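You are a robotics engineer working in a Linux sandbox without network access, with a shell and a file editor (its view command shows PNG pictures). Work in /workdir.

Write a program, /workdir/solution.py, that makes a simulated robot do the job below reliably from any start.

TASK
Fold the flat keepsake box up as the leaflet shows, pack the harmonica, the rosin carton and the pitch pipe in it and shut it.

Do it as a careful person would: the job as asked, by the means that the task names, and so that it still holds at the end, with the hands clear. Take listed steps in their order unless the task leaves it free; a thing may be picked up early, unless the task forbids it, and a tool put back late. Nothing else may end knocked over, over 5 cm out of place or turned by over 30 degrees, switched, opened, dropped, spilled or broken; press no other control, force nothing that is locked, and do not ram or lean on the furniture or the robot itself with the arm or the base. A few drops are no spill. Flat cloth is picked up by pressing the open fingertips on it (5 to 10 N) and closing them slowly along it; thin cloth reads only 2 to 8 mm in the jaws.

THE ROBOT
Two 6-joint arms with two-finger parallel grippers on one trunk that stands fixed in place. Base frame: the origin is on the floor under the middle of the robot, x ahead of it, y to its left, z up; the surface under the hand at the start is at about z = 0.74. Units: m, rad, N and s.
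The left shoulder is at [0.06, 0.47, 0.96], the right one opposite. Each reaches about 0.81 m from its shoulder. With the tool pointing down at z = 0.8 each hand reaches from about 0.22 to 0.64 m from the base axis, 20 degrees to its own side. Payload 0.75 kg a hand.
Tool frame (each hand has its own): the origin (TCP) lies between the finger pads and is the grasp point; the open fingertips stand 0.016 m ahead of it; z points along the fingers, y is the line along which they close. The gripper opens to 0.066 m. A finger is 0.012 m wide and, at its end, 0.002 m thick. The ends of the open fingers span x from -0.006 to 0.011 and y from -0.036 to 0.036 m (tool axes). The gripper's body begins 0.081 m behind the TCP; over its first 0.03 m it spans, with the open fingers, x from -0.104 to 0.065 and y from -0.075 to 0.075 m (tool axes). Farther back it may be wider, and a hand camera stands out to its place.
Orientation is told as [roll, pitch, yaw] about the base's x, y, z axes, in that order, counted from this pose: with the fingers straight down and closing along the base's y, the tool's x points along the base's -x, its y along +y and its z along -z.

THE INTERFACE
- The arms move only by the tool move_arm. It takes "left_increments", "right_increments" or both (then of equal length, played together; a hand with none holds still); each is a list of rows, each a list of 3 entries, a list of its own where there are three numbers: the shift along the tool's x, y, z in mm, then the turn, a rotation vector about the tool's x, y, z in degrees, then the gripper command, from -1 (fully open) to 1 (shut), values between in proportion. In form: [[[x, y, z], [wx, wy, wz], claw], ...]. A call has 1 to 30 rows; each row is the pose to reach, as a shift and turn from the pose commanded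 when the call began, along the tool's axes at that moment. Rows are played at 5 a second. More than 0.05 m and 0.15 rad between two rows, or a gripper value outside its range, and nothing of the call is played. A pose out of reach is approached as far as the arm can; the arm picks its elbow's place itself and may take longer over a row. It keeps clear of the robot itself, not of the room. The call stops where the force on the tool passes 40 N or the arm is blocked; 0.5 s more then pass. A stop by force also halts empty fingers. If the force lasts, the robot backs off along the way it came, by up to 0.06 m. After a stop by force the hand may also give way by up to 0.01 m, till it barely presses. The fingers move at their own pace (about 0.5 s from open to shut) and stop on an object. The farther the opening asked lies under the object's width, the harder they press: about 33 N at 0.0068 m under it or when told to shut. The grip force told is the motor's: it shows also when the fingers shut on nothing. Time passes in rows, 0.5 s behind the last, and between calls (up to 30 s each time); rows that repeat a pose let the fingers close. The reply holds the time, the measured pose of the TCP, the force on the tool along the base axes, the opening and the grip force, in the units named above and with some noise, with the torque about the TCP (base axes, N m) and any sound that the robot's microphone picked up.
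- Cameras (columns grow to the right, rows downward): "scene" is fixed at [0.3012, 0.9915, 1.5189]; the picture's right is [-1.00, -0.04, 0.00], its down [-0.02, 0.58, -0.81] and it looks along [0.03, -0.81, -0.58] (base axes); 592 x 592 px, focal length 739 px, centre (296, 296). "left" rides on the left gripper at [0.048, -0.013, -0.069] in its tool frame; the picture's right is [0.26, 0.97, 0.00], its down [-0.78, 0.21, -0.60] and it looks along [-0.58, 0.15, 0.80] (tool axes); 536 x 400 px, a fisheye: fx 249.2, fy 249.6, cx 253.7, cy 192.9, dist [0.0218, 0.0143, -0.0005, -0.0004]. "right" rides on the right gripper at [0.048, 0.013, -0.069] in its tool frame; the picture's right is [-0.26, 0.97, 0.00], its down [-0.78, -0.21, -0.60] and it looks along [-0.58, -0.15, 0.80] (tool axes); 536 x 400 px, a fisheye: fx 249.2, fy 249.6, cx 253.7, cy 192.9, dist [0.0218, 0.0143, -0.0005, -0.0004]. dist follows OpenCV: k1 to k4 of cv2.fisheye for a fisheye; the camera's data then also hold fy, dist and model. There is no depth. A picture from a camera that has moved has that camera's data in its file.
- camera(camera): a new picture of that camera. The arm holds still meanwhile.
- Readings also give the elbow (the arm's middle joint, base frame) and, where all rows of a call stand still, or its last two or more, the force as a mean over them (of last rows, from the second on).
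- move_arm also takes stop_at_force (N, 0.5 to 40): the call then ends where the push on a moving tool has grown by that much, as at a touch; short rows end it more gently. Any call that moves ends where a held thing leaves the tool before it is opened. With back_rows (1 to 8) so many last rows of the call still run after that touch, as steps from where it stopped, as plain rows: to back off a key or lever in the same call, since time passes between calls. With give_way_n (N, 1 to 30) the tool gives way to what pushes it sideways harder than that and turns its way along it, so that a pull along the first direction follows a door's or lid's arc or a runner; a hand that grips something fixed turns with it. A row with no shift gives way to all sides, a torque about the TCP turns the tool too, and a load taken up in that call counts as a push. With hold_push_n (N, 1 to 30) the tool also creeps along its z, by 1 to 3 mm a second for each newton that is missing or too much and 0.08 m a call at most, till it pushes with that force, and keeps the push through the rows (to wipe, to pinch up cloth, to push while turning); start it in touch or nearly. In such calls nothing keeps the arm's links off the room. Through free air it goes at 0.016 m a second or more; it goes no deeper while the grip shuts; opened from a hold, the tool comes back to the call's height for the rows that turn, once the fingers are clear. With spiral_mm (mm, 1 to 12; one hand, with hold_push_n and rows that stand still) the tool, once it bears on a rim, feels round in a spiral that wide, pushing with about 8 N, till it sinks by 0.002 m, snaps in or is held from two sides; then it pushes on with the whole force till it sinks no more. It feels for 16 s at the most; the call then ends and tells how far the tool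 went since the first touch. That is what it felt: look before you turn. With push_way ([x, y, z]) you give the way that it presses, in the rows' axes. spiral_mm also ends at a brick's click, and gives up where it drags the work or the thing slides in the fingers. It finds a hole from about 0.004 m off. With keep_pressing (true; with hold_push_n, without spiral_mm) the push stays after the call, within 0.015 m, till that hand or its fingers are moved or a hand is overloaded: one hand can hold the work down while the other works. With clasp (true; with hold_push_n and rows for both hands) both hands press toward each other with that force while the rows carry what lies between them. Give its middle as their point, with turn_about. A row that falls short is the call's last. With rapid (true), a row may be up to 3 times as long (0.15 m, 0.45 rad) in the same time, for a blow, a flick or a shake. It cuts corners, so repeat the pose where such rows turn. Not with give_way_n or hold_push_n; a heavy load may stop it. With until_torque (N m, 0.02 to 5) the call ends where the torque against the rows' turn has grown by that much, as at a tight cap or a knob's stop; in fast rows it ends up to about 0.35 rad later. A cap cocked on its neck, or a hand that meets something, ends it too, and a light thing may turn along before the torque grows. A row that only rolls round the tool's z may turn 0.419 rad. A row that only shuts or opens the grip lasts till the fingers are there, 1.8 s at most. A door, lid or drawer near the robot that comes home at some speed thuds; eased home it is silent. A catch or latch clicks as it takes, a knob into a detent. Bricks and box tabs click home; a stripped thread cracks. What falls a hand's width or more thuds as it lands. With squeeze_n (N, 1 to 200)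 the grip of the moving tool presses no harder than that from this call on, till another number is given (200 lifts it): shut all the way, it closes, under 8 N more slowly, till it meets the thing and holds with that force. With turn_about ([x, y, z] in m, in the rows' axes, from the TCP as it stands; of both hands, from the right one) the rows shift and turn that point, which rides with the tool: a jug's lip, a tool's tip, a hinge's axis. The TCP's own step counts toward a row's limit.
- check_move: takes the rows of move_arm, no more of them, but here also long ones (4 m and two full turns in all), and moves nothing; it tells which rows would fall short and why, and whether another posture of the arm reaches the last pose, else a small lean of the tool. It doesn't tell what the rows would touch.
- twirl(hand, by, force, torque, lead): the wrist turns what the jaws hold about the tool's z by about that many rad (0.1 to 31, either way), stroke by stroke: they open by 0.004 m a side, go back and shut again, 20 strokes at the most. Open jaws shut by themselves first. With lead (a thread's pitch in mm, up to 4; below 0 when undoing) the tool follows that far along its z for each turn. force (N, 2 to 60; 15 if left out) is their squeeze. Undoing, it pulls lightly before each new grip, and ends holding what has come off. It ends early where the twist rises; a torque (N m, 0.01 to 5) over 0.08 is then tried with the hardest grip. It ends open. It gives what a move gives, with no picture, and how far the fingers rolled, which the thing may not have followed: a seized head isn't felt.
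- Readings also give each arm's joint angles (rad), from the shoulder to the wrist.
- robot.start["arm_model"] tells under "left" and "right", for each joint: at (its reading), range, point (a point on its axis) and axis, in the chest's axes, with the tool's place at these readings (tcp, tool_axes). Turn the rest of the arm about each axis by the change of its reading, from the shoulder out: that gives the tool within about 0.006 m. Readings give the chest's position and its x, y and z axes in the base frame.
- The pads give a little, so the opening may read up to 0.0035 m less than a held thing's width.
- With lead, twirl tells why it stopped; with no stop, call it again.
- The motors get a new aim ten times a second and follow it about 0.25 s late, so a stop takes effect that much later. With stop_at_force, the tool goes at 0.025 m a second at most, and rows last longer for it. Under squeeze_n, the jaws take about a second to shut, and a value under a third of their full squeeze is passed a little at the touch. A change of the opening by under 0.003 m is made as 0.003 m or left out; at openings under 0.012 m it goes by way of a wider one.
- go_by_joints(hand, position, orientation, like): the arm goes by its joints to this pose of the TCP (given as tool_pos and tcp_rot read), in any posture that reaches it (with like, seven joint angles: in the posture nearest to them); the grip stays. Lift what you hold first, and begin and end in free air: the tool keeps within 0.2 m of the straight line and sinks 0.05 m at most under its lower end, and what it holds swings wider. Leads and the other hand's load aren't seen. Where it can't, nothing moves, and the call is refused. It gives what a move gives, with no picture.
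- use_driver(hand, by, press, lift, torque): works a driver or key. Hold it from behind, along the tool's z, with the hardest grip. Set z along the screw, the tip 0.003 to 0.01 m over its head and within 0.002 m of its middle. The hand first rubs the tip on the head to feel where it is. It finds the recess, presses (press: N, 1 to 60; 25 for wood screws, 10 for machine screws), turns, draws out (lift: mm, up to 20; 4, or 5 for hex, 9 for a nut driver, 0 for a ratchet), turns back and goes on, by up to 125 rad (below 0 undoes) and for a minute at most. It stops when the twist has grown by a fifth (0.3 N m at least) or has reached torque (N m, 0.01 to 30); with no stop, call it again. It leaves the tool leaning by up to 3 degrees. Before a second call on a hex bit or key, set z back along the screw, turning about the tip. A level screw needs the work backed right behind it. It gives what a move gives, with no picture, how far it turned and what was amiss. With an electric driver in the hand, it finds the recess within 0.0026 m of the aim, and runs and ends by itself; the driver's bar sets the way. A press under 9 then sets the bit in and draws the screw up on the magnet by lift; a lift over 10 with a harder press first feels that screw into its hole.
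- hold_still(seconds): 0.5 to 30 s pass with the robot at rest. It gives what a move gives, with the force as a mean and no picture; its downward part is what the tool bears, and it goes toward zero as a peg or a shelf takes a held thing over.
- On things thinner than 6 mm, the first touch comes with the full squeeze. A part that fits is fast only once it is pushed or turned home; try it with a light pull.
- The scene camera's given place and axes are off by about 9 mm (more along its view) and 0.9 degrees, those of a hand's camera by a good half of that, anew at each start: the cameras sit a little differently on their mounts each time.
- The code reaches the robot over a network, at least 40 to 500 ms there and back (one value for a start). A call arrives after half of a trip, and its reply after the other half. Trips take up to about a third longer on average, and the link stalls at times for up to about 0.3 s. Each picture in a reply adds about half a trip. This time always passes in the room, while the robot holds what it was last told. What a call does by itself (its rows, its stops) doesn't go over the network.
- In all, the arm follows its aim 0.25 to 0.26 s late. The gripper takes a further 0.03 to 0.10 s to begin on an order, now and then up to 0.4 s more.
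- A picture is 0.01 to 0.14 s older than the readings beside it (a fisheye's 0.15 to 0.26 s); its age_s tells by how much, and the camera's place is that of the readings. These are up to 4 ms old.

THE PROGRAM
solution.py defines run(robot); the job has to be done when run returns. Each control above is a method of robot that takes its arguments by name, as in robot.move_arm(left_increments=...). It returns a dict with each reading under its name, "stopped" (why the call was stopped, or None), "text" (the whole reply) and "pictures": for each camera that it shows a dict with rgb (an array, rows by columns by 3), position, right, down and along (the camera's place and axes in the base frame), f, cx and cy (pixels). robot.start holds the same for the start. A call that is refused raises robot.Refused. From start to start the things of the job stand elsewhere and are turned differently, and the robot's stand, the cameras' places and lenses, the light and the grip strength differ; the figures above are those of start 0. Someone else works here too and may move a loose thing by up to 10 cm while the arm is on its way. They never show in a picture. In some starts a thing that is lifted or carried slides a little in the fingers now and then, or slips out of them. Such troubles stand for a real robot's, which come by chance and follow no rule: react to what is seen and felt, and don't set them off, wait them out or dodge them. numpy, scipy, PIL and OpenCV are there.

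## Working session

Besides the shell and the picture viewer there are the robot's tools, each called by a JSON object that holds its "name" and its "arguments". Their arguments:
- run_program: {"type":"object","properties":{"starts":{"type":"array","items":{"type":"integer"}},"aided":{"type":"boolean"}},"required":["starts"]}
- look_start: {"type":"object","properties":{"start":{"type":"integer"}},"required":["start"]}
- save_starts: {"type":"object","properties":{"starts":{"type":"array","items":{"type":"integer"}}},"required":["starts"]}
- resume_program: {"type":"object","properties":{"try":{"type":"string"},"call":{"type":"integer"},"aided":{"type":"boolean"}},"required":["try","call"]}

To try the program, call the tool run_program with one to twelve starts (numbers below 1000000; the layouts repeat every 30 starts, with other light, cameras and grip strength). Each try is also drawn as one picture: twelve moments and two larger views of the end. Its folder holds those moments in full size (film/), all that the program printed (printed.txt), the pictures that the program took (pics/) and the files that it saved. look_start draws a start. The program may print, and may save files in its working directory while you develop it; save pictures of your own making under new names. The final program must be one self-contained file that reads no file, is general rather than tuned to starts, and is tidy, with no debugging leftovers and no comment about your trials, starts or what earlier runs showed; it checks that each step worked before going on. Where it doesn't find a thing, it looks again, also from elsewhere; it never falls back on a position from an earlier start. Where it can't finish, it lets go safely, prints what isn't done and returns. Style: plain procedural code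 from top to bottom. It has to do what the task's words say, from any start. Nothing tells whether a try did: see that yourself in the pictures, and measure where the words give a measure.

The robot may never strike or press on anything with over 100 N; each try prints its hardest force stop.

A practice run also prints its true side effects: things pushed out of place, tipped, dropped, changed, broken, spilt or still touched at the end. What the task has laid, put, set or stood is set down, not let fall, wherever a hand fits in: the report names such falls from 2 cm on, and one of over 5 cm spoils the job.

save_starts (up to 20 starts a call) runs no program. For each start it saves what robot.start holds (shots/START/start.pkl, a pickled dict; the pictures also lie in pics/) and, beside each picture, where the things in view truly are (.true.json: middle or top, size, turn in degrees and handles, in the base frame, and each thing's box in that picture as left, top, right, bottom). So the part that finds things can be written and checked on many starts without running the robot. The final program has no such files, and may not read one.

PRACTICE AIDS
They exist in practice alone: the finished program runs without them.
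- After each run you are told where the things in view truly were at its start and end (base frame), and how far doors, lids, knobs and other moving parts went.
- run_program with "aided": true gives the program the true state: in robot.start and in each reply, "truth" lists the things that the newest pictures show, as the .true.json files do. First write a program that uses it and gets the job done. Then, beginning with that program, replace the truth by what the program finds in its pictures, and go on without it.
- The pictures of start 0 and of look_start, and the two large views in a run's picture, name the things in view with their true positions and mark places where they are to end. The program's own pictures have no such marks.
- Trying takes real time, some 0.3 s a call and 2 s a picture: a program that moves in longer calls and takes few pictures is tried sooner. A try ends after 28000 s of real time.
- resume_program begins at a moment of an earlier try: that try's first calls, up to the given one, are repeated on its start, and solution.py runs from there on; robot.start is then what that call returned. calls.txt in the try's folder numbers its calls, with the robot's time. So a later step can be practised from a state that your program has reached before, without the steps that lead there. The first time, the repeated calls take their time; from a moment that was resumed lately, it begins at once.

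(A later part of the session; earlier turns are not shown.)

```bash
cd /workdir; ls; ls src dev runs | head -150; wc -l src/*.py
```

```text
__pycache__
dev
pics
runs
shots
solution.py
src
start0
v
dev:
avg.npy
calib.py
calres.pkl
chain.py
dry.py
dry2.py
e1.py
e10.py
e11.py
e12.py
e13.py
e14.py
e15.py
e16.py
e17.py
e18.py
e19.py
e2.py
e20.py
e21.py
e3.py
e4.py
e5.py
e6.py
e7.py
e8.py
e9.py
fake.py
finger.py
kin.py
layouts.py
lib0.py
lib1.py
lib2.py
mk.sh
mont.py
off.py
outline.py
plot.py
prim.py
rect.py
src_bak1
tail.py
x1.py
x2.py
x3.py

runs:
003_start0
004_start0
005_start19
006_start16
006_start19
007_start19
008_start19
009_start19
010_start19
011_start19
012_start19
013_start19
014_start19
015_start19
016_start19
017_start19
018_start19
019_start19
020_start19
021_start19
022_start19
023_start19
024_start19
025_start19
026_start19
027_start19
028_start19
029_start19
030_start19
031_start19
032_start19
033_start19
034_start19
035_start19
036_start19
037_start19
038_start19
039_start19
040_start19
041_start19
042_start19
043_start19
044_start19
045_start19
046_start19
047_start19
048_start19
049_start19
050_start19
051_start19
052_start19
053_start19
054_start19
055_start19
056_start19
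057_start19
058_start19
059_start19
060_start19
061_start19
062_start19
063_start19
064_start1
064_start21
064_start24
064_start27
064_start5
064_start9
065_start12
065_start24
065_start29
065_start3
065_start7
065_start9

src:
1core.py
2see.py
3cal.py
4look.py
5move.py
6fold.py
7pack.py
8shut.py
  376 src/1core.py
  303 src/2see.py
  158 src/3cal.py
  122 src/4look.py
   90 src/5move.py
  264 src/6fold.py
  118 src/7pack.py
  145 src/8shut.py
 1576 total
```

```bash
cd /workdir; cat src/1core.py src/2see.py
```

```text
"""Fold the keepsake box, pack the harmonica, the rosin carton and the pitch pipe, and shut it.

Box frame: u runs across the box away from the robot, v toward its front wall, z up from the table.
Lengths are in m, forces in N, joint angles in rad and all other angles in degrees.
"""
import re

import cv2
import numpy as np
from scipy.ndimage import map_coordinates
from scipy.spatial.transform import Rotation

TABLE = 0.74
CARD = 0.003
EX, EY, UP = np.eye(3)
ZERO = np.zeros(3)
HANDS = ('left', 'right')
FINGERS_DOWN = np.diag([-1.0, 1.0, -1.0])
OPEN = 0.066
TIP = np.array([0.0037, 0, 0.016])      # between the fingertips, in tool axes
WRIST = 0.2                             # from the wrist to the TCP
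REACH = 0.588                           # from the shoulder to the wrist
JOINTS = [0, 1, 3, 4, 5, 6]
FRICTION = np.array([2.0, 12.6, 7.0, 3.0, 3.5, 3.5]) / 1000     # how far a joint trails its aim
SAG = np.array([0, 35, 18, 40, 10, 0]) / 1000                   # per m of lever under gravity
STIFFNESS = np.array([86, 340, 290, 22, 75, 20.0])              # N m / rad

NOW = {}        # the robot and its newest reply
ARM = {}        # per hand: kinematics, calibration and last command
BOX = {}        # 'pose' (x, y, turn) and 'folds' (angle of each panel)


# ---------------------------------------------------------------- geometry

def sin(degrees):
    return np.sin(np.radians(degrees))


def cos(degrees):
    return np.cos(np.radians(degrees))


def norm(vector):
    return np.linalg.norm(vector)


def unit(vector):
    return vector / np.linalg.norm(vector, axis=-1, keepdims=True)


def matrix(rotvec):
    return cv2.Rodrigues(np.array(rotvec, float))[0]


def rotvec(R):
    return Rotation.from_matrix(R).as_rotvec()


def rot(axis, degrees):
    return matrix(unit(axis) * np.radians(degrees))


def down(closing):
    """The tool pointing straight down, its fingers closing along a level direction."""
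    return np.array([np.cross(closing, -UP), closing, -UP]).T


def between(a, b, share):
    return a[0] + (b[0] - a[0]) * share, matrix(rotvec(b[1] @ a[1].T) * share) @ a[1]


def steps(a, b, step, turn):
    """How many rows of at most that step and turn lead from one pose to another."""
    return int(max(norm(b[0] - a[0]) / step, norm(rotvec(b[1] @ a[1].T)) / turn)) + 1


def adjust(residuals, x, spread, scale, rounds=2):
    """Robust least squares with a prior of that spread round zero; gives x and its uncertainty."""
    for _ in range(rounds):
        r = residuals(x)
        J = np.array([residuals(x + 1e-4 * step) - r for step in np.diag(spread)]).T / 1e-4
        weight = 0.25 / (scale ** 2 + r ** 2)
        covariance = np.linalg.inv(J.T @ (J * weight[:, None]) + np.eye(len(x)))
        x = x - spread * (covariance @ (J.T @ (weight * r) + x / spread))
    return x, spread * np.sqrt(np.diag(covariance))


# ---------------------------------------------------------------- the arms

def forward(hand, q):
    """TCP position, tool axes and Jacobian at these joint angles."""
    arm = ARM[hand]
    R, shift, axes, points = np.eye(3), ZERO, [], []
    for axis, point, angle in zip(arm['axes'], arm['points'], q - arm['at']):
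        axes.append(R @ axis)
        points.append(R @ point + shift)
        turn = matrix(axis * angle)
        shift, R = shift + R @ (point - turn @ point), R @ turn
    p = R @ arm['tcp'] + shift
    return p, R @ arm['tool'], np.vstack([np.cross(axes, p - points).T, np.transpose(axes)])


def inverse(hand, p, R, q):
    """Joint angles near q for a pose, and whether the arm can take them."""
    for _ in range(40):
        here, axes, J = forward(hand, q)
        error = np.r_[p - here, rotvec(R @ axes.T)]
        if abs(error).max() < 1e-5:
            break
        step = np.linalg.solve(J.T @ J + 1e-6 * np.eye(6), J.T @ error)
        q = q + step * min(1, 0.3 / abs(step).max())
    low, high = ARM[hand]['range'].T
    return q, abs(error).max() < 1e-4 and (q > low + 0.03).all() and (q < high - 0.03).all() and q[2] > 0.4


def posture(hand, p, R):
    """Joint angles with the wrist unflipped for a true TCP pose, or None."""
    arm = ARM[hand]
    to_wrist, at_rest = p - WRIST * R[:, 2] - arm['shoulder'], arm['tcp'] - arm['shoulder']
    if norm(to_wrist) > REACH + 0.008:
        return None
    swing = arm['at'][0] + np.arctan2(at_rest[1], at_rest[0]) - np.arctan2(to_wrist[1], to_wrist[0])
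    for roll in (0, 2, -2):
        q = inverse(hand, p - arm['base'], R, np.array([swing, 0.5, 1.3, 0, 1.3, roll]))[0]
        q[5] = (q[5] + np.pi) % (2 * np.pi) - np.pi
        q, good = inverse(hand, p - arm['base'], R, q)
        if good and q[4] > 0.1 and abs(q[3]) < 2:
            return q
    return None


def clear_of_trunk(p, R):
    corners = [(x, y, z) for x, side, z in ((0.028, 0.075, -0.1), (-0.028, 0.075, -0.1), (-0.104, 0.024, -0.12),
                                            (0.065, 0.03, -0.08), (0, 0.03, -0.25)) for y in (side, -side)]
    return (p[0] + corners @ R[0]).min() > 0.18


def reachable(hand, poses):
    """Whether the fingertips can go through these poses one after the other."""
    arm = ARM[hand]
    poses = [(pose[0] - pose[1] @ TIP, pose[1]) for pose in poses]
    q = posture(hand, *poses[0])
    for p, R in poses:
        if q is None or not clear_of_trunk(p, R) or norm(p - WRIST * R[:, 2] - arm['shoulder']) > REACH + 0.008:
            return False
        q, good = inverse(hand, p - arm['base'], R, q)
        if not good or abs(q[5] - arm['offsets'][5]) > 2.95:
            return False
    return True


def read_pose(hand):
    reply = NOW['reply']
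    turn = Rotation.from_euler('xyz', reply[hand + '_tcp_rot']).as_matrix()
    return np.array(reply[hand + '_tool_pos'], float), turn @ FINGERS_DOWN


def true_pose(hand):
    arm = ARM[hand]
    p, R, _ = forward(hand, arm['q'] + arm['offsets'])
    return p + arm['base'], R


def finger(side, opening):
    """The tip of one finger, in tool axes."""
    return TIP + EY * side * opening / 2


def where(hand, tip=TIP):
    p, R = true_pose(hand)
    return p + R @ tip


def width(hand):
    return NOW['reply'][hand + '_grip_width']


def force(hand):
    return np.array(NOW['reply'][hand + '_ft_force'])


def set_up(robot):
    NOW.update(robot=robot, reply=robot.start)
    chest = np.array(robot.start['chest position'])
    for hand in HANDS:
        model = robot.start['arm_model'][hand]
        picture = robot.start['pictures'][hand]
        p, R = read_pose(hand)
        points = np.array(model['point'])[JOINTS] + chest
        arm = ARM[hand] = dict(
            at=np.array(model['at'])[JOINTS], range=np.array(model['range'])[JOINTS], points=points,
            axes=unit(np.array(model['axis'])[JOINTS]), shoulder=points[1], tcp=model['tcp'] + chest,
            tool=Rotation.from_matrix(np.transpose(model['tool_axes'])).as_matrix(),
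            offsets=np.zeros(6), base=ZERO, bias=np.zeros(6), lag=np.zeros(6), strain=np.zeros(6),
            command=(p + 0.007 * UP, FINGERS_DOWN), opening=OPEN, carrying=False,
            mount=(R.T @ (picture['position'] - p),
                   R.T @ np.c_[picture['right'], picture['down'], picture['along']]))
        arm['q'] = arm['wanted'] = inverse(hand, p, R, arm['at'])[0]
        arm['aim'] = true_pose(hand)


# ---------------------------------------------------------------- moving

def row(point, R, opening, push=ZERO, tip=TIP):
    """One step of a move: that tip at that point, pushing with that force."""
    return point - R @ tip, R, opening, push, tip


def commands(hand, rows):
    """The poses to command so that the soft joints bring the tool where the rows want it."""
    arm = ARM[hand]
    q, lag, result = arm['wanted'], arm['lag'], []
    for p, R, opening, push, tip in rows:
        goal, good = inverse(hand, p - arm['base'], R, q + arm['offsets'])
        if not good:
            raise RuntimeError(f'the {hand} hand cannot reach {np.round(p, 3)}')
        goal = goal - arm['offsets']
        lag, q = np.clip(lag + (goal - q) / 0.0007, -1, 1), goal
        J = forward(hand, q)[2]
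        strain = (J[:3].T @ push + J[3:].T @ np.cross(R @ tip, push)) / STIFFNESS
        lag, arm['strain'] = np.clip(lag + (strain - arm['strain']) / 0.002, -1, 1), strain
        if push[2] < 0:     # in touch, the lead given against friction would add to the push
            extra = np.linalg.solve(J.T, STIFFNESS * lag * FRICTION)[2] * min(1, -push[2] / 10)
            strain = strain - (J[2] + np.cross(R @ tip, UP) @ J[3:]) * extra / STIFFNESS
        pose = forward(hand, q + strain + lag * FRICTION + SAG * J[2] + arm['bias'])[:2]
        result.append(pose + (dict(opening=opening, wanted=q, lag=lag, aim=(p, R)),))
    return result


def subdivide(plans):
    """Split the commands of both hands alike where a step is too long for one row."""
    last = {hand: ARM[hand]['command'] for hand in plans}
    result = {hand: [] for hand in plans}
    for i in range(max(map(len, plans.values()))):
        goal = {hand: plan[min(i, len(plan) - 1)] for hand, plan in plans.items()}
        count = max(steps(last[hand], goal[hand], 0.045, 0.14) for hand in plans)
        for hand in plans:
            result[hand] += [between(last[hand], goal[hand], (k + 1) / count) + goal[hand][2:] for k in range(count)]
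        last = goal
    return result


def play(moves, free=False, **options):
    """Play the rows of one or both hands; False if a force stopped them.

    After a move through free air, what is left of the error corrects later commands.
    """
    plans = {hand: commands(hand, rows) for hand, rows in moves.items()}
    while all(plans.values()):
        plans = subdivide(plans)
        increments = {}
        for hand, plan in plans.items():
            p0, R0 = ARM[hand]['command']
            increments[hand + '_increments'] = [
                [(R0.T @ (p - p0) * 1000).tolist(), np.degrees(rotvec(R0.T @ R)).tolist(),
                 float(np.clip(1 - 2 * state['opening'] / OPEN, -1, 1))] for p, R, state in plan[:30]]
        reply = NOW['reply'] = NOW['robot'].move_arm(**increments, **options)
        for hand in HANDS:
            ARM[hand]['q'] = inverse(hand, *read_pose(hand), np.array(reply[hand + '_joint angles'])[JOINTS])[0]
        short = re.search(r'out of reach.*?row (\d+)', reply['text'])
        done = int(short.group(1)) if short else 30
        for hand, plan in plans.items():
            arm = ARM[hand]
            p, R, state = plan[:done][-1]
            arm.update(state, command=(p, R))
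            if reply['stopped']:
                arm.update(command=read_pose(hand), wanted=arm['q'], aim=true_pose(hand))
            elif f'{hand} hand out of reach' in reply['text']:
                arm.update(wanted=arm['q'], aim=true_pose(hand))
                arm['command'] = commands(hand, [arm['aim'] + (0, ZERO, TIP)])[0][:2]
        if reply['stopped']:
            if 'held thing' not in reply['stopped'] or any(ARM[hand]['carrying'] for hand in plans):
                return False
            done = max(1, int(re.search(r'row (\d+)', reply['stopped']).group(1)) - 1)
        plans = {hand: plan[done:] for hand, plan in plans.items()}
    if free:
        for hand in moves:
            arm = ARM[hand]
            arm['bias'] = arm['bias'] + 0.8 * np.where(abs(arm['lag']) > 0.99, arm['wanted'] - arm['q'], 0)
            arm['wanted'] = arm['q']
    return True


def path(hand, poses, step=0.025, tip=TIP, push=ZERO):
    """Rows along straight lines through poses (point, axes, opening); None keeps what was."""
    arm = ARM[hand]
    here, opening, rows = (arm['aim'][0] + arm['aim'][1] @ tip, arm['aim'][1]), arm['opening'], []
    for point, R, asked in poses:
        goal = np.array(point, float), here[1] if R is None else R
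        opening = opening if asked is None else asked
        count = steps(here, goal, step, 0.1)
        rows += [row(*between(here, goal, (k + 1) / count), opening, push, tip) for k in range(count)]
        here = goal
    return rows


def go(hand, point, R=None, opening=None, step=0.025, tip=TIP, free=False):
    return play({hand: path(hand, [(point, R, opening)], step, tip)}, free)


def stay(hand, opening=None, count=2, push=ZERO, free=False, **options):
    arm = ARM[hand]
    opening = arm['opening'] if opening is None else opening
    return play({hand: [arm['aim'] + (opening, push, TIP)] * count}, free, **options)


def arrive(hand, point, R=None, opening=None, step=0.025, tip=TIP):
    """Go to a pose in free air and take out what is left of the error."""
    return go(hand, point, R, opening, step, tip, True) and stay(hand, free=True)


def press(hand, newtons):
    arm = ARM[hand]
    return play({hand: [arm['aim'] + (arm['opening'], -UP * newtons * k / 4, TIP) for k in (1, 2, 3, 4)]})


def bear(hand, rows, target=27, **options):
    """Play rows while pressing down, and steer that press toward the target; True once it is near."""
    arm = ARM[hand]
    rows = [(p, R, opening, push - UP * arm['press'], tip) for p, R, opening, push, tip in rows]
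    if play({hand: rows}, **options):
        change = np.clip(0.7 * min(target - force(hand)[2], 34 - norm(force(hand))), -7, 7)
    else:
        change, arm['overloaded'] = -5, True
    arm['press'] = np.clip(arm['press'] + change, 5, 50)
    return abs(target - force(hand)[2]) < 4


def within_reach(hand, step):
    """The same row, drawn level toward the shoulder as far as the arm's length asks."""
    p, R = step[:2]
    to_wrist = p - WRIST * R[:, 2] - ARM[hand]['shoulder']
    level = to_wrist * [1, 1, 0]
    excess = norm(level) - np.sqrt(max(REACH ** 2 - to_wrist[2] ** 2, 0.01))
    return (p - unit(level) * max(excess, 0),) + step[1:]


def lift(hand, height, opening=None):
    """Leave a touch gently and rise by that much."""
    start = where(hand)
    rows = path(hand, [(start + 0.008 * UP, None, opening)], 0.003)
    rows += [within_reach(hand, row(start + z * UP, *rows[-1][1:3]))
             for z in np.linspace(0.008, height, int(height / 0.025) + 2)[1:]]
    return play({hand: rows})


def travel(hand, point, R, opening=None, tip=TIP, clear=0.09):
    """Rise to a clear height over the table, swing over by the joints and come down to a pose."""
    arm = ARM[hand]
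    opening = arm['opening'] if opening is None else opening
    here, point = where(hand, tip), np.array(point, float)
    floor = TABLE + clear
    rows = path(hand, [(np.r_[here[:2], max(here[2], floor)], None, None)], tip=tip)
    rows = [within_reach(hand, step) for step in rows]
    top = np.r_[point[:2], max(point[2], floor)]
    first = inverse(hand, rows[-1][0] - arm['base'], rows[-1][1], arm['wanted'] + arm['offsets'])[0]
    last = posture(hand, *within_reach(hand, row(top, R, opening, tip=tip))[:2])
    if last is None:
        raise RuntimeError(f'the {hand} hand cannot get over {np.round(point, 3)}')
    count = int(abs((last - first) * [1.5, 1.5, 1.5, 1, 1, 1]).max() / 0.12) + 1
    for k in range(count):
< truncated lines 362-391 >
...s = {
        'floor': (None, (0, 0), (0, 1), mirrored([(0.0915, -0.0965), (0.0915, 0.0967)])),
        'front wall': ('floor', (0, 0.0967), (0, 1), mirrored([(0.093, 0.0967), (0.093, 0.1477)])),
        'wall top': ('front wall', (0, 0.1477), (0, 1), mirrored([(0.0895, 0.1477), (0.0895, 0.1544)])),
        'inner wall': ('wall top', (0, 0.1544), (0, 1), mirrored(
            [(0.0895, 0.1544), (0.0864, 0.2036), (0.0676, 0.2036), (0.0676, 0.2076), (0.034, 0.2076), (0.034, 0.2036)])),
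        'back wall': ('floor', (0, -0.0965), (0, -1), mirrored([(0.093, -0.0965), (0.093, -0.1475)])),
        'lid': ('back wall', (0, -0.1475), (0, -1), mirrored([(0.087, -0.1475), (0.087, -0.33)])),
        'flap': ('lid', (0, -0.33), (0, -1), mirrored([(0.08, -0.33), (0.0695, -0.372)]))}
    wall = np.array([(0.0915, -0.0932), (0.143, -0.0932), (0.143, 0.0932), (0.0915, 0.0932)])
    ear = np.array([(0.0945, 0.0932), (0.141, 0.0932), (0.141, 0.135), (0.132, 0.1525), (0.0945, 0.1525)])
    wing = np.array([(0.087, -0.154), (0.108, -0.165), (0.12, -0.18), (0.1295, -0.2), (0.1295, -0.307),
                     (0.087, -0.3225)])
    for su, side in SIDES.items():
        panels[side + ' side'] = ('floor', (su * 0.0915, 0), (su, 0), wall * [su, 1])
        panels[side + ' wing'] = ('lid', (su * 0.087, 0), (su, 0), wing * [su, 1])
        for sv, end in ENDS.items():
            panels[f'{side} {end} ear'] = (side + ' side', (0, sv * 0.0932), (0, sv), ear * [su, sv])
    return panels


def list_rim():
    """Points round all panels: panel number, flat place, direction of the edge, distance from a corner."""
    rim = []
    for number, (_, _, _, outline) in enumerate(PANELS.values()):
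        corners = np.c_[outline, np.full(len(outline), CARD / 2)]
        for a, b in zip(corners, np.roll(corners, -1, 0)):
            length = norm(b - a)
            for share in np.linspace(0, 1, int(length / 0.005) + 2)[:-1]:
                rim.append((number, a + (b - a) * share, unit(b - a), length * min(share, 1 - share)))
    return [np.array(column) for column in zip(*rim)]


PANELS = list_panels()
RIM_PANEL, RIM_PLACE, RIM_ALONG, RIM_FROM_CORNER = list_rim()


def placed(pose, folds, flat, panel):
    """Where points of the flat layout, each on its numbered panel, are on the folded box."""
    frames = {None: (rot(UP, pose[2]), np.r_[pose[:2], TABLE])}
    for name, (parent, hinge, out, _) in PANELS.items():
        R, shift = frames[parent]
        hinge, turn = np.array([*hinge, CARD / 2]), matrix(np.radians(folds[name]) * np.array([out[1], -out[0], 0]))
        frames[name] = R @ turn, shift + R @ (hinge - turn @ hinge)
    turns, shifts = (np.array([frames[name][k] for name in PANELS])[panel] for k in (0, 1))
    return np.einsum('nij,nj->ni', turns, flat) + shifts


def box_axes():
    return rot(UP, BOX['pose'][2]).T[:2]


def at(u, v, z):
    return np.r_[BOX['pose'][:2], TABLE] + rot(UP, BOX['pose'][2]) @ [u, v, z]


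# ---------------------------------------------------------------- pictures

SHADE = 0.205       # nearer than this x the trunk shades or hides the table


def project(view, points):
    x, y, z = np.moveaxis((points - view['eye']) @ view['axes'], -1, 0)
    r = np.hypot(x, y) + 1e-12
    angle = np.arctan2(r, z)
    k, square = view['dist'], angle ** 2
    angle = angle * (1 + square * (k[0] + square * (k[1] + square * (k[2] + square * k[3]))))
    return np.stack([view['cx'] + view['f'] * angle * x / r, view['cy'] + view['fy'] * angle * y / r], -1)


def sample(image, pixels):
    return map_coordinates(image, [pixels[..., 1], pixels[..., 0]], order=1)


def nudged(view, change):
    return dict(view, eye=view['eye'] + change[:3], axes=matrix(change[3:6]) @ view['axes'])


def make_view(hand, picture):
    """A hand's picture with its camera's place and a map of how yellow, as card is, each pixel looks."""
    p, R = true_pose(hand)
    eye, axes = ARM[hand]['mount']
    rgb = picture['rgb'].astype(np.float32)
    soft = cv2.GaussianBlur(rgb, (0, 0), 1.2) + 8
    return dict(picture, hand=hand, q=ARM[hand]['q'], opening=width(hand), eye=p + R @ eye, axes=R @ axes,
                rgb=cv2.GaussianBlur(rgb, (0, 0), 0.7), yellow=np.log(soft[..., 1] / soft[..., 2]))


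def take_view(hand):
    stay(hand)
    return make_view(hand, NOW['robot'].camera(camera=hand)['pictures'][hand])


def mask_fingers(view, margin):
    """Note which pixels of that hand's camera are free of its open fingers."""
    eye, axes = ARM[view['hand']]['mount']
    blade = [(0, 0, 16), (10, 0, 16), (10, 2, 16), (0, 2, 16), (-25, 6, -54), (20, 5, -34), (20, 24, -34),
             (-25, 33, -54), (20, 33, -54), (20, 6, -54)]
    root = [(x, y, z) for x, z in ((20, -28), (28, -33), (31, -42), (28, -52), (22, -80), (-25, -80), (-27, -50))
            for y in (5, 33)]
    rows, columns = np.indices(view['yellow'].shape)
    hidden = (np.hypot(columns - view['cx'], rows - view['cy']) > 272).astype(np.uint8)
    hidden[[0, -1]] = hidden[:, [0, -1]] = 1
    share = np.linspace(0, 1, 7)[:, None, None, None]
    for side in (-1, 1):
        for corners in (blade, root):
            corners = (np.array(corners) / 1000 + EY * OPEN / 2) * [1, side, 1]
            points = (corners[:, None] * share + corners[None] * (1 - share)).reshape(-1, 3)
            pixels = project(dict(view, eye=eye, axes=axes), points)
            cv2.fillConvexPoly(hidden, cv2.convexHull(pixels.astype(np.int32)), 1)
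    ARM[view['hand']]['free'] = 1 - cv2.dilate(hidden, np.ones((2 * margin + 1,) * 2, np.uint8)).astype(np.float32)


def card_votes(view):
    """+1 where a pixel shows card, -1 where it does not, 0 where it cannot tell."""
    arm = ARM[view['hand']]
    table, card = arm['yellows']
    return np.float32(np.clip(((view['yellow'] - table) / (card - table) - 0.45) * 5, -1, 1) * arm['free'])


def table_map(view, image, low, high, cell, height=CARD):
    """An image laid onto the table, rows along x and columns along y."""
    x, y = np.meshgrid(np.arange(low[0], high[0], cell), np.arange(low[1], high[1], cell), indexing='ij')
    pixels = project(view, np.dstack([x, y, np.full(x.shape, TABLE + height)])).astype(np.float32)
    return cv2.remap(image, pixels, None, cv2.INTER_LINEAR)


def paint(shape, faces):
    image = np.zeros(shape, np.uint8)
    for face in faces:
        for number in range(len(PANELS)):
            cv2.fillPoly(image, [np.round(face[RIM_PANEL == number] * 8).astype(np.int32)], 1, shift=3)
    return image


def silhouette(view, pose, folds):
    faces = [project(view, placed(pose, folds, RIM_PLACE + z * UP, RIM_PANEL)) for z in (-CARD / 2, CARD / 2)]
    image = paint(view['yellow'].shape, faces + [(faces[0] + faces[1]) / 2])
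    return cv2.morphologyEx(image, cv2.MORPH_CLOSE, np.ones((3, 3), np.uint8)).astype(np.float32), faces


def search_pose(views, pose, folds, radius, turns):
    """The pose within that radius and those turns whose shadows on the table cover the most card."""
    cell = 0.003
    size = int(2 * radius / cell)
    shifts = np.dstack(np.indices((size, size))) * cell - radius
    scores = -600 * np.linalg.norm(shifts, axis=2) - abs(turns)[:, None, None]
    for view in views:
        rays = placed(pose, folds, RIM_PLACE, RIM_PANEL) - view['eye']
        drop = np.maximum(-rays[:, 2:], 0.04)
        shadow = (view['eye'] + rays * (view['eye'][2] - TABLE - CARD) / drop)[:, :2] - pose[:2]
        shadows = [np.clip(shadow @ rot(UP, turn)[:2, :2].T, -0.5, 0.5) for turn in turns]
        low, high = np.min(shadows, (0, 1)), np.max(shadows, (0, 1))
        votes = table_map(view, card_votes(view), pose[:2] + low - radius, pose[:2] + high + radius, cell)
        votes[:max(0, int((SHADE - pose[0] - low[0] + radius) / cell))] = 0
        for score, outline in zip(scores, shadows):
            template = paint(((high - low) / cell).astype(int), [((outline - low) / cell)[:, ::-1]])
            score += cv2.matchTemplate(votes, template.astype(np.float32), cv2.TM_CCORR)[:size, :size]
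    turn, i, j = np.unravel_index(scores.argmax(), scores.shape)
    return pose + np.r_[shifts[i, j], turns[turn]]


def search_fold(views, pose, folds, name, expected, doubt):
    """The angle of one panel at which the box covers the most card."""
    angles = np.arange(max(expected - 3 * doubt, -20 if 'ear' in name else 0), min(expected + 3 * doubt, 120), 3)
    scores = -15 * ((angles - expected) / doubt) ** 2
    for view in views:
        votes = card_votes(view)
        scores += [(votes * silhouette(view, pose, dict(folds, **{name: angle}))[0]).sum() for angle in angles]
    return angles[scores.argmax()]


def find_edges(view, pose, folds, window):
    """The box's outline points, with the nearest step from card to no card and whether there is one."""
    image, (below, above) = silhouette(view, pose, folds)
    along = project(view, placed(pose, folds, RIM_PLACE + 0.001 * RIM_ALONG, RIM_PANEL)) - (below + above) / 2
    out = unit(along[:, ::-1] * [1, -1] + 1e-9)
    out *= np.where(sample(image, above + 5 * out) > sample(image, above - 5 * out), -1, 1)[:, None]
    top_first = ((above - below) * out).sum(1) > 0
    edge = np.where(top_first[:, None], above, below)
    free = ARM[view['hand']]['free']
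    keep = (RIM_FROM_CORNER > 0.003) & (sample(image, edge - 1.5 * out) > 0.5)
    keep &= placed(pose, folds, RIM_PLACE, RIM_PANEL)[:, 0] > SHADE
    for distance in (1.7, 5):
        keep &= sample(image, edge + distance * out) < 0.3
    for distance in (-3, 3):
        keep &= sample(free, edge + distance * out) > 0.99
    edge, out = edge[keep], out[keep]
    offsets = np.arange(-window - 4, window + 4.1, 0.5)
    lines = edge[:, None] + offsets[:, None] * out[:, None]
    votes = np.cumsum(sample(card_votes(view), lines), 1)
    step = (2 * votes[:, 8:-8] - votes[:, :-16] - votes[:, 16:]) / 16
    index = (step - 0.3 * abs(offsets[8:-8]) / window).argmax(1)
    found = step[np.arange(len(step)), index] > 0.52
    rough = edge + offsets[8 + index, None] * out
    offsets = np.arange(-4, 4.1, 0.25)
    lines = rough[:, None] + offsets[:, None] * out[:, None]
    colours = np.dstack([sample(view['rgb'][..., k], lines) for k in range(3)])
    contrast = colours[:, :6].mean(1) - colours[:, -6:].mean(1)
    profile = (colours * contrast[:, None]).sum(2)
    slope = profile[:, :-4] - profile[:, 4:]
    slope = np.maximum(slope - 0.5 * slope.max(1, keepdims=True), 0) + 1e-9
    seen = rough + (slope @ offsets[2:-2] / slope.sum(1))[:, None] * out
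    flat = RIM_PLACE[keep] + top_first[keep, None] * UP * CARD / 2
    return dict(flat=flat, panel=RIM_PANEL[keep], seen=seen, out=out, found=found)


def misses(view, pose, folds, edges):
    """By how many pixels each outline point lies off the step found for it."""
    pixels = project(view, placed(pose, folds, edges['flat'], edges['panel']))
    return ((pixels - edges['seen']) * edges['out']).sum(1) * edges['found']


def fit_box(views, pose, folds, doubts, slack=(0.001, 0.004), windows=(10, 6, 3, 3)):
    """Fit the pose and the folds that are in doubt (name: degrees) to the outline in these views."""
    spread = np.r_[0.02, 0.02, 10, list(doubts.values()), np.tile(np.repeat(slack, 3), len(views))]

    def states(x):
        changed = dict(folds, **{name: folds[name] + change for name, change in zip(doubts, x[3:])})
        return [(nudged(view, own), pose + x[:3], changed) for view, own in zip(views, x[3 + len(doubts):].reshape(-1, 6))]

    def residuals(x):
        return np.concatenate([misses(*state, own) for state, own in zip(states(x), edges)])

    x = np.zeros(len(spread))
    for window in windows:
        edges = [find_edges(*state, window) for state in states(x)]
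        x, error = adjust(residuals, x, spread, max(window / 4, 1))
    for state, own in zip(states(x), edges):
        own['found'] &= abs(misses(*state, own)) < 2
    found = np.concatenate([own['found'] for own in edges])
    return dict(zip(('view', 'pose', 'folds'), states(x)[0]), edges=edges[0], share=found.sum() / (len(found) + 10),
                error=error[:3], doubts=dict(zip(doubts, error[3:])), all=list(zip(states(x), edges)))


def read_box(views, doubts, turn):
    """Find the box near where it was, turned by up to that much, and measure the folds in doubt."""
    pose, folds = BOX['pose'], dict(BOX['folds'])
    doubts = dict({name: 4 if 'ear' in name else 2 for name in PANELS if abs(folds[name]) > 2}, **doubts)
    for radius, turns in ((0.13, np.arange(-turn, turn + 1, 3)), (0.02, np.arange(-3, 3.1, 1.5))):
        pose = search_pose(views, pose, folds, radius, turns)
        for name, doubt in doubts.items():
            if doubt >= 8:
                folds[name] = search_fold(views, pose, folds, name, BOX['folds'][name], doubt)
    return fit_box(views, pose, folds, {name: min(doubt, 10) for name, doubt in doubts.items()})


# ---------------------------------------------------------------- calibration on the flat blank

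FLAT = dict.fromkeys(PANELS, 0.0)


def find_blank(view, guess, radius, turns):
    """Fit the flat blank to a view whose camera is only roughly known."""
    pose = search_pose([view], guess, FLAT, radius, turns)
    return fit_box([view], pose, FLAT, {}, (0.01, 0.06), (24, 16, 10, 6, 3, 3))


def guess_yellows(view, low, high):
    """A first idea of how yellow table and card are, from a part of the table that shows both."""
    seen = table_map(view, ARM[view['hand']]['free'], low, high, 0.004) > 0.99
    ARM[view['hand']]['yellows'] = np.percentile(table_map(view, view['yellow'], low, high, 0.004)[seen], [12, 85])


def learn_yellows(fit):
    view = fit['view']
    image = silhouette(view, fit['pose'], FLAT)[0]
    free = ARM[view['hand']]['free'] > 0
    around = cv2.dilate(image, np.ones((31, 31))) > cv2.dilate(image, np.ones((7, 7)))
    ARM[view['hand']]['yellows'] = [np.median(view['yellow'][free & part]) for part in (around, image > 0)]


def point_camera(hand, eye, target, across, signs=(1, -1), clear=0.12):
    """Bring the camera as near to that place as the arm allows, the picture's long side along across."""
    arm = ARM[hand]
    home = np.array([0.35, 0.25 if hand == 'left' else -0.3, eye[2]])
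    for share in np.linspace(0, 1, 15):
        place, options = eye + (home - eye) * share, []
        for sign in signs:
            R = down(sign * across)
            gaze, wanted = R @ unit(np.array([-0.2, 0, 1])), unit(target - place)
            R = matrix(np.cross(gaze, wanted) / np.sinc(np.arccos(min(gaze @ wanted, 1)) / np.pi)) @ R
            point = place + R @ (TIP - arm['mount'][0])
            q = posture(hand, point - R @ TIP, R)
            if reachable(hand, [(point, R)]) and q[2] > 0.55:
                options.append((abs(q - arm['q']).max(), point, R))
        if options:
            return travel(hand, *min(options, key=lambda option: option[0])[1:], OPEN, clear=clear)
    raise RuntimeError(f'the {hand} camera cannot be pointed at {np.round(target, 2)}')
```

```bash
cd /workdir; sed -n 355,376p src/1core.py; sed -n 1,18p src/2see.py; cat src/3cal.py
```

```text
    top = np.r_[point[:2], max(point[2], floor)]
    first = inverse(hand, rows[-1][0] - arm['base'], rows[-1][1], arm['wanted'] + arm['offsets'])[0]
    last = posture(hand, *within_reach(hand, row(top, R, opening, tip=tip))[:2])
    if last is None:
        raise RuntimeError(f'the {hand} hand cannot get over {np.round(point, 3)}')
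    count = int(abs((last - first) * [1.5, 1.5, 1.5, 1, 1, 1]).max() / 0.12) + 1
    for k in range(count):
        p, axes, _ = forward(hand, first + (last - first) * (k + 1) / count)
        p = p + arm['base']
        p[2] = max(p[2], floor - (axes @ tip)[2])
        while k < count - 1 and not clear_of_trunk(p, axes):
            p[0] += 0.004
        rows.append(within_reach(hand, (p, axes, opening, ZERO, tip)))
    count = int((top[2] - point[2]) / 0.025) + 1
    rows += [within_reach(hand, row(top + (point - top) * (k + 1) / count, R, opening, tip=tip)) for k in range(count)]
    if not play({hand: rows}, True) and not arm['carrying']:
        raise RuntimeError(f'the {hand} hand met something on its way')


def park(hand, clear=0.2):
    side = 1 if hand == 'left' else -1
    travel(hand, [0.3, 0.3 * side if side > 0 else -0.42, TABLE + max(clear, 0.24)], FINGERS_DOWN, OPEN, clear=clear)


# ---------------------------------------------------------------- the box as hinged panels

SIDES = {1: 'far', -1: 'near'}
ENDS = {1: 'front', -1: 'back'}


def mirrored(half):
    return half + [(-u, v) for u, v in half[::-1]]


def list_panels():
    """Each panel's parent, a point on its hinge, the way out from the hinge, and its flat outline."""
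    panels = {
        'floor': (None, (0, 0), (0, 1), mirrored([(0.0915, -0.0965), (0.0915, 0.0967)])),
        'front wall': ('floor', (0, 0.0967), (0, 1), mirrored([(0.093, 0.0967), (0.093, 0.1477)])),
        'wall top': ('front wall', (0, 0.1477), (0, 1), mirrored([(0.0895, 0.1477), (0.0895, 0.1544)])),


def finger_edges(opening):
    """Points on the fingers' outline in tool axes, each with a point farther along it and one inside."""
    tip, heel = np.array([[9.84, 0, 16], [0.07, 0, 16]]) / 1000
    edges = [(heel, np.array([-18, 4.97, -34]) / 1000, np.linspace(0.06, 0.8, 12)),
             (tip + 0.00189 * EY, np.array([15.9, 14.88, -14]) / 1000, np.linspace(0.1, 0.9, 12))]
    if opening > 0.06:
        edges.append((tip, heel, np.linspace(0.2, 0.8, 5)))
    points = np.array([[a + (b - a) * share, a + (b - a) * (share + 0.01), [0.002, 0.004, 0]]
                       for a, b, shares in edges for share in shares]) + [-0.0013, opening / 2, 0]
    return np.vstack([points, points * [1, -1, 1]]).transpose(1, 0, 2)


def fit_mount(hand, views):
    """Find how the camera really sits on the gripper, from the dark fingers seen against the card."""
    eye, axes = ARM[hand]['mount']
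    cameras = [dict(view, eye=eye, axes=axes, light=view['rgb'][..., :2].sum(2)) for view in views]
    outlines = [finger_edges(view['opening']) for view in views]

    def measure(camera, outline, window):
        edge, ahead, inside = project(camera, outline)
        out = unit((ahead - edge)[:, ::-1] * [1, -1])
        out *= np.sign(((edge - inside) * out).sum(1))[:, None]
        offsets = np.arange(-window - 1, window + 1.01, 0.25)
        light = sample(camera['light'], edge[:, None] + offsets[:, None] * out[:, None])
        rise = light[:, 8:] - light[:, :-8]
        weight = np.maximum(rise - 0.5 * rise.max(1, keepdims=True), 0) + 1e-9
        return edge + (weight @ offsets[4:-4] / weight.sum(1))[:, None] * out, out, rise.max(1) > 40

    def residuals(x):
        return np.concatenate([((project(nudged(camera, x), outline[0]) - seen) * out).sum(1)[found]
                               for camera, outline, (seen, out, found) in zip(cameras, outlines, marks)])

    best = (-1, None)
    for shift in np.vstack([ZERO, np.eye(3), -np.eye(3), [-1, 0, 1.5]]):
        x = np.r_[0.007 * shift, ZERO]
        for window in (20, 10, 4, 3):
            marks = [measure(nudged(camera, x), outline, window) for camera, outline in zip(cameras, outlines)]
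            x = adjust(residuals, x, np.repeat([0.02, 0.012], 3), max(window / 5, 0.5), 4)[0]
        best = max(best, ((abs(residuals(x)) < 0.6).sum(), x), key=lambda entry: entry[0])
    camera = nudged(cameras[0], best[1])
    ARM[hand]['mount'] = camera['eye'], camera['axes']
    return best[0] / sum(outline.shape[1] for outline in outlines)


def fit_arms(fits):
    """Find both arms' joint offsets and places, and the blank's pose; False if the views disagree."""
    pose = np.median([fit['pose'] for fit in fits], 0)

    def camera(fit, x):
        hand = fit['view']['hand']
        x = x[3:18] if hand == 'left' else x[18:]
        p, R, _ = forward(hand, fit['view']['q'] + x[:6])
        eye, axes = ARM[hand]['mount']
        turn = matrix(x[12:])
        return dict(fit['view'], eye=p + x[6:9] + R @ (x[9:12] + turn @ eye), axes=R @ turn @ axes)

    def residuals(x):
        return np.concatenate([misses(camera(fit, x), pose + x[:3], FLAT, fit['edges'])[fit['edges']['found']]
                               for fit in fits])

    spread = np.r_[0.03, 0.03, 5, np.tile(np.repeat([0.03, 0.03, 0.004, 0.0015, 0.01], 3), 2)]
    x = np.zeros(33)
    for scale in (30, 8, 2, 1):
        x = adjust(residuals, x, spread, scale)[0]
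    misfits = [np.median(abs(misses(camera(fit, x), pose + x[:3], FLAT, fit['edges'])[fit['edges']['found']])) for fit in fits]
    note('fit arms', np.round(misfits, 1), x[3:] * 1000)
    if sorted(misfits)[-3] > 1.8 or abs(x[[9, 10, 11, 24, 25, 26]]).max() > 0.016:
        return False
    BOX.update(pose=pose + x[:3], folds=dict(FLAT))
    for hand, own in zip(HANDS, (x[3:18], x[18:])):
        arm = ARM[hand]
        eye, axes = arm['mount']
        arm.update(offsets=own[:6], base=own[6:9], mount=(own[9:12] + matrix(own[12:]) @ eye, matrix(own[12:]) @ axes))
        p, R, _ = forward(hand, arm['wanted'] + arm['offsets'])
        arm['aim'] = p + arm['base'], R
    return True


def first_sight():
    """Find the flat blank roughly, from where the right hand stands or else from elsewhere."""
    view = make_view('right', NOW['reply']['pictures']['right'])
    mask_fingers(view, 14)
    guess_yellows(view, (0.2, -0.55), (0.55, 0.2))
    for x, y in ((0.36, -0.2), (0.4, -0.05), (0.36, -0.35), (0.45, -0.2), (0.3, -0.1)):
        for _ in range(2):
            fit = find_blank(view, np.array([0.37, -0.13, 0]), 0.26, np.arange(-60, 61, 4))
            learn_yellows(fit)
        if fit['share'] > 0.7:
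            return fit['pose']
        park('left')
        point_camera('right', np.array([x - 0.05, y, TABLE + 0.38]), np.array([x, y, TABLE]), EY)
        view = take_view('right')
        guess_yellows(view, (0.2, -0.55), (0.55, 0.2))
    raise RuntimeError('the flat box was not found')


TOURS = dict(       # the point (u, v) looked at, the eye's offset from it and height, and its turn
    right=[(0, -0.05, -0.05, 0, 0.33, 0), (0.1, 0.1, -0.12, 0.06, 0.22, -40), (0, 0.15, 0, 0.14, 0.2, -90),
           (-0.08, 0.1, 0.1, 0.04, 0.2, -100), (-0.03, -0.25, 0.08, -0.05, 0.2, -70), (0, -0.28, -0.04, -0.12, 0.2, 0),
           (0.05, -0.12, -0.1, 0.03, 0.19, 80), (0, 0.12, 0.02, 0.1, 0.22, 95), (0, 0.1, 0, 0.02, 0.2, 45),
           (0, -0.05, 0, 0.04, 0.3, 0)],
    left=[(0, 0.08, -0.03, 0.08, 0.32, 0), (0.1, 0.13, -0.12, 0.08, 0.2, -40), (0, 0.15, 0, 0.13, 0.19, -90),
          (-0.08, 0.13, 0.08, 0.08, 0.2, -100), (0, 0.16, -0.04, 0.02, 0.2, -60), (0, 0.15, -0.06, 0.15, 0.2, 0),
          (0.03, 0.15, -0.03, 0.12, 0.19, 80), (-0.04, 0.15, 0.03, 0.04, 0.22, 95), (0, 0.1, 0, 0.1, 0.27, 40)])


def survey_blank(hand, tour):
    """Views of the blank from many postures of one arm."""
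    toward = 1 if hand == 'left' else -1
    fits = []
    for u, v, du, dv, height, turn in tour:
        point_camera(hand, at(u + du, v + toward * dv, height), at(u, v, 0), rot(UP, toward * turn) @ EY, (1,), 0.09)
        view = take_view(hand)
        if not fits:
            guess_yellows(view, BOX['pose'][:2] - 0.25, BOX['pose'][:2] + 0.25)
            learn_yellows(find_blank(view, BOX['pose'], 0.13, np.arange(-30, 31, 3)))
        fit = find_blank(view, BOX['pose'], 0.13, np.arange(-30, 31, 3))
        if fit['share'] > 0.65:
            fits.append(fit)
            BOX['pose'] = fit['pose']
    return fits


def find_mount(hand):
    """Hold the fingers over the blank at several openings, and fit the camera's mount to them."""
    sign, middle = (1, 0.12) if hand == 'left' else (-1, -0.1)
    for v in (middle, middle - 0.05, middle + 0.05):
        point_camera(hand, at(0, v, 0.15), at(0, v - sign * 0.02, 0), sign * box_axes()[0], (1,))
        views = []
        for opening in (OPEN, 0.05, 0.033):
            stay(hand, opening, 3)
            views.append(take_view(hand))
        if fit_mount(hand, views) > 0.7:
            break
    mask_fingers(views[0], 4)


def calibrate():
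    """Measure cameras and joints against the flat blank, since the motors' readings are degrees off."""
    BOX.update(pose=first_sight(), folds=dict(FLAT))
    for turn in range(3):       # the views disagree if the blank is moved between them
        fits = []
        for hand, other in (HANDS[::-1], HANDS):
            park(other)
            if turn == 0:
                find_mount(hand)
            own = survey_blank(hand, TOURS[hand])
            if len(own) < 6:
                own += survey_blank(hand, [(u, v, du, dv + 0.03, height + 0.08, spin + 15)
                                           for u, v, du, dv, height, spin in TOURS[hand]])
            if len(own) < 4:
                raise RuntimeError(f'the {hand} camera does not see the flat box well enough')
            fits += own
        if fit_arms(fits):
            return
    raise RuntimeError('the cameras could not be calibrated')
```

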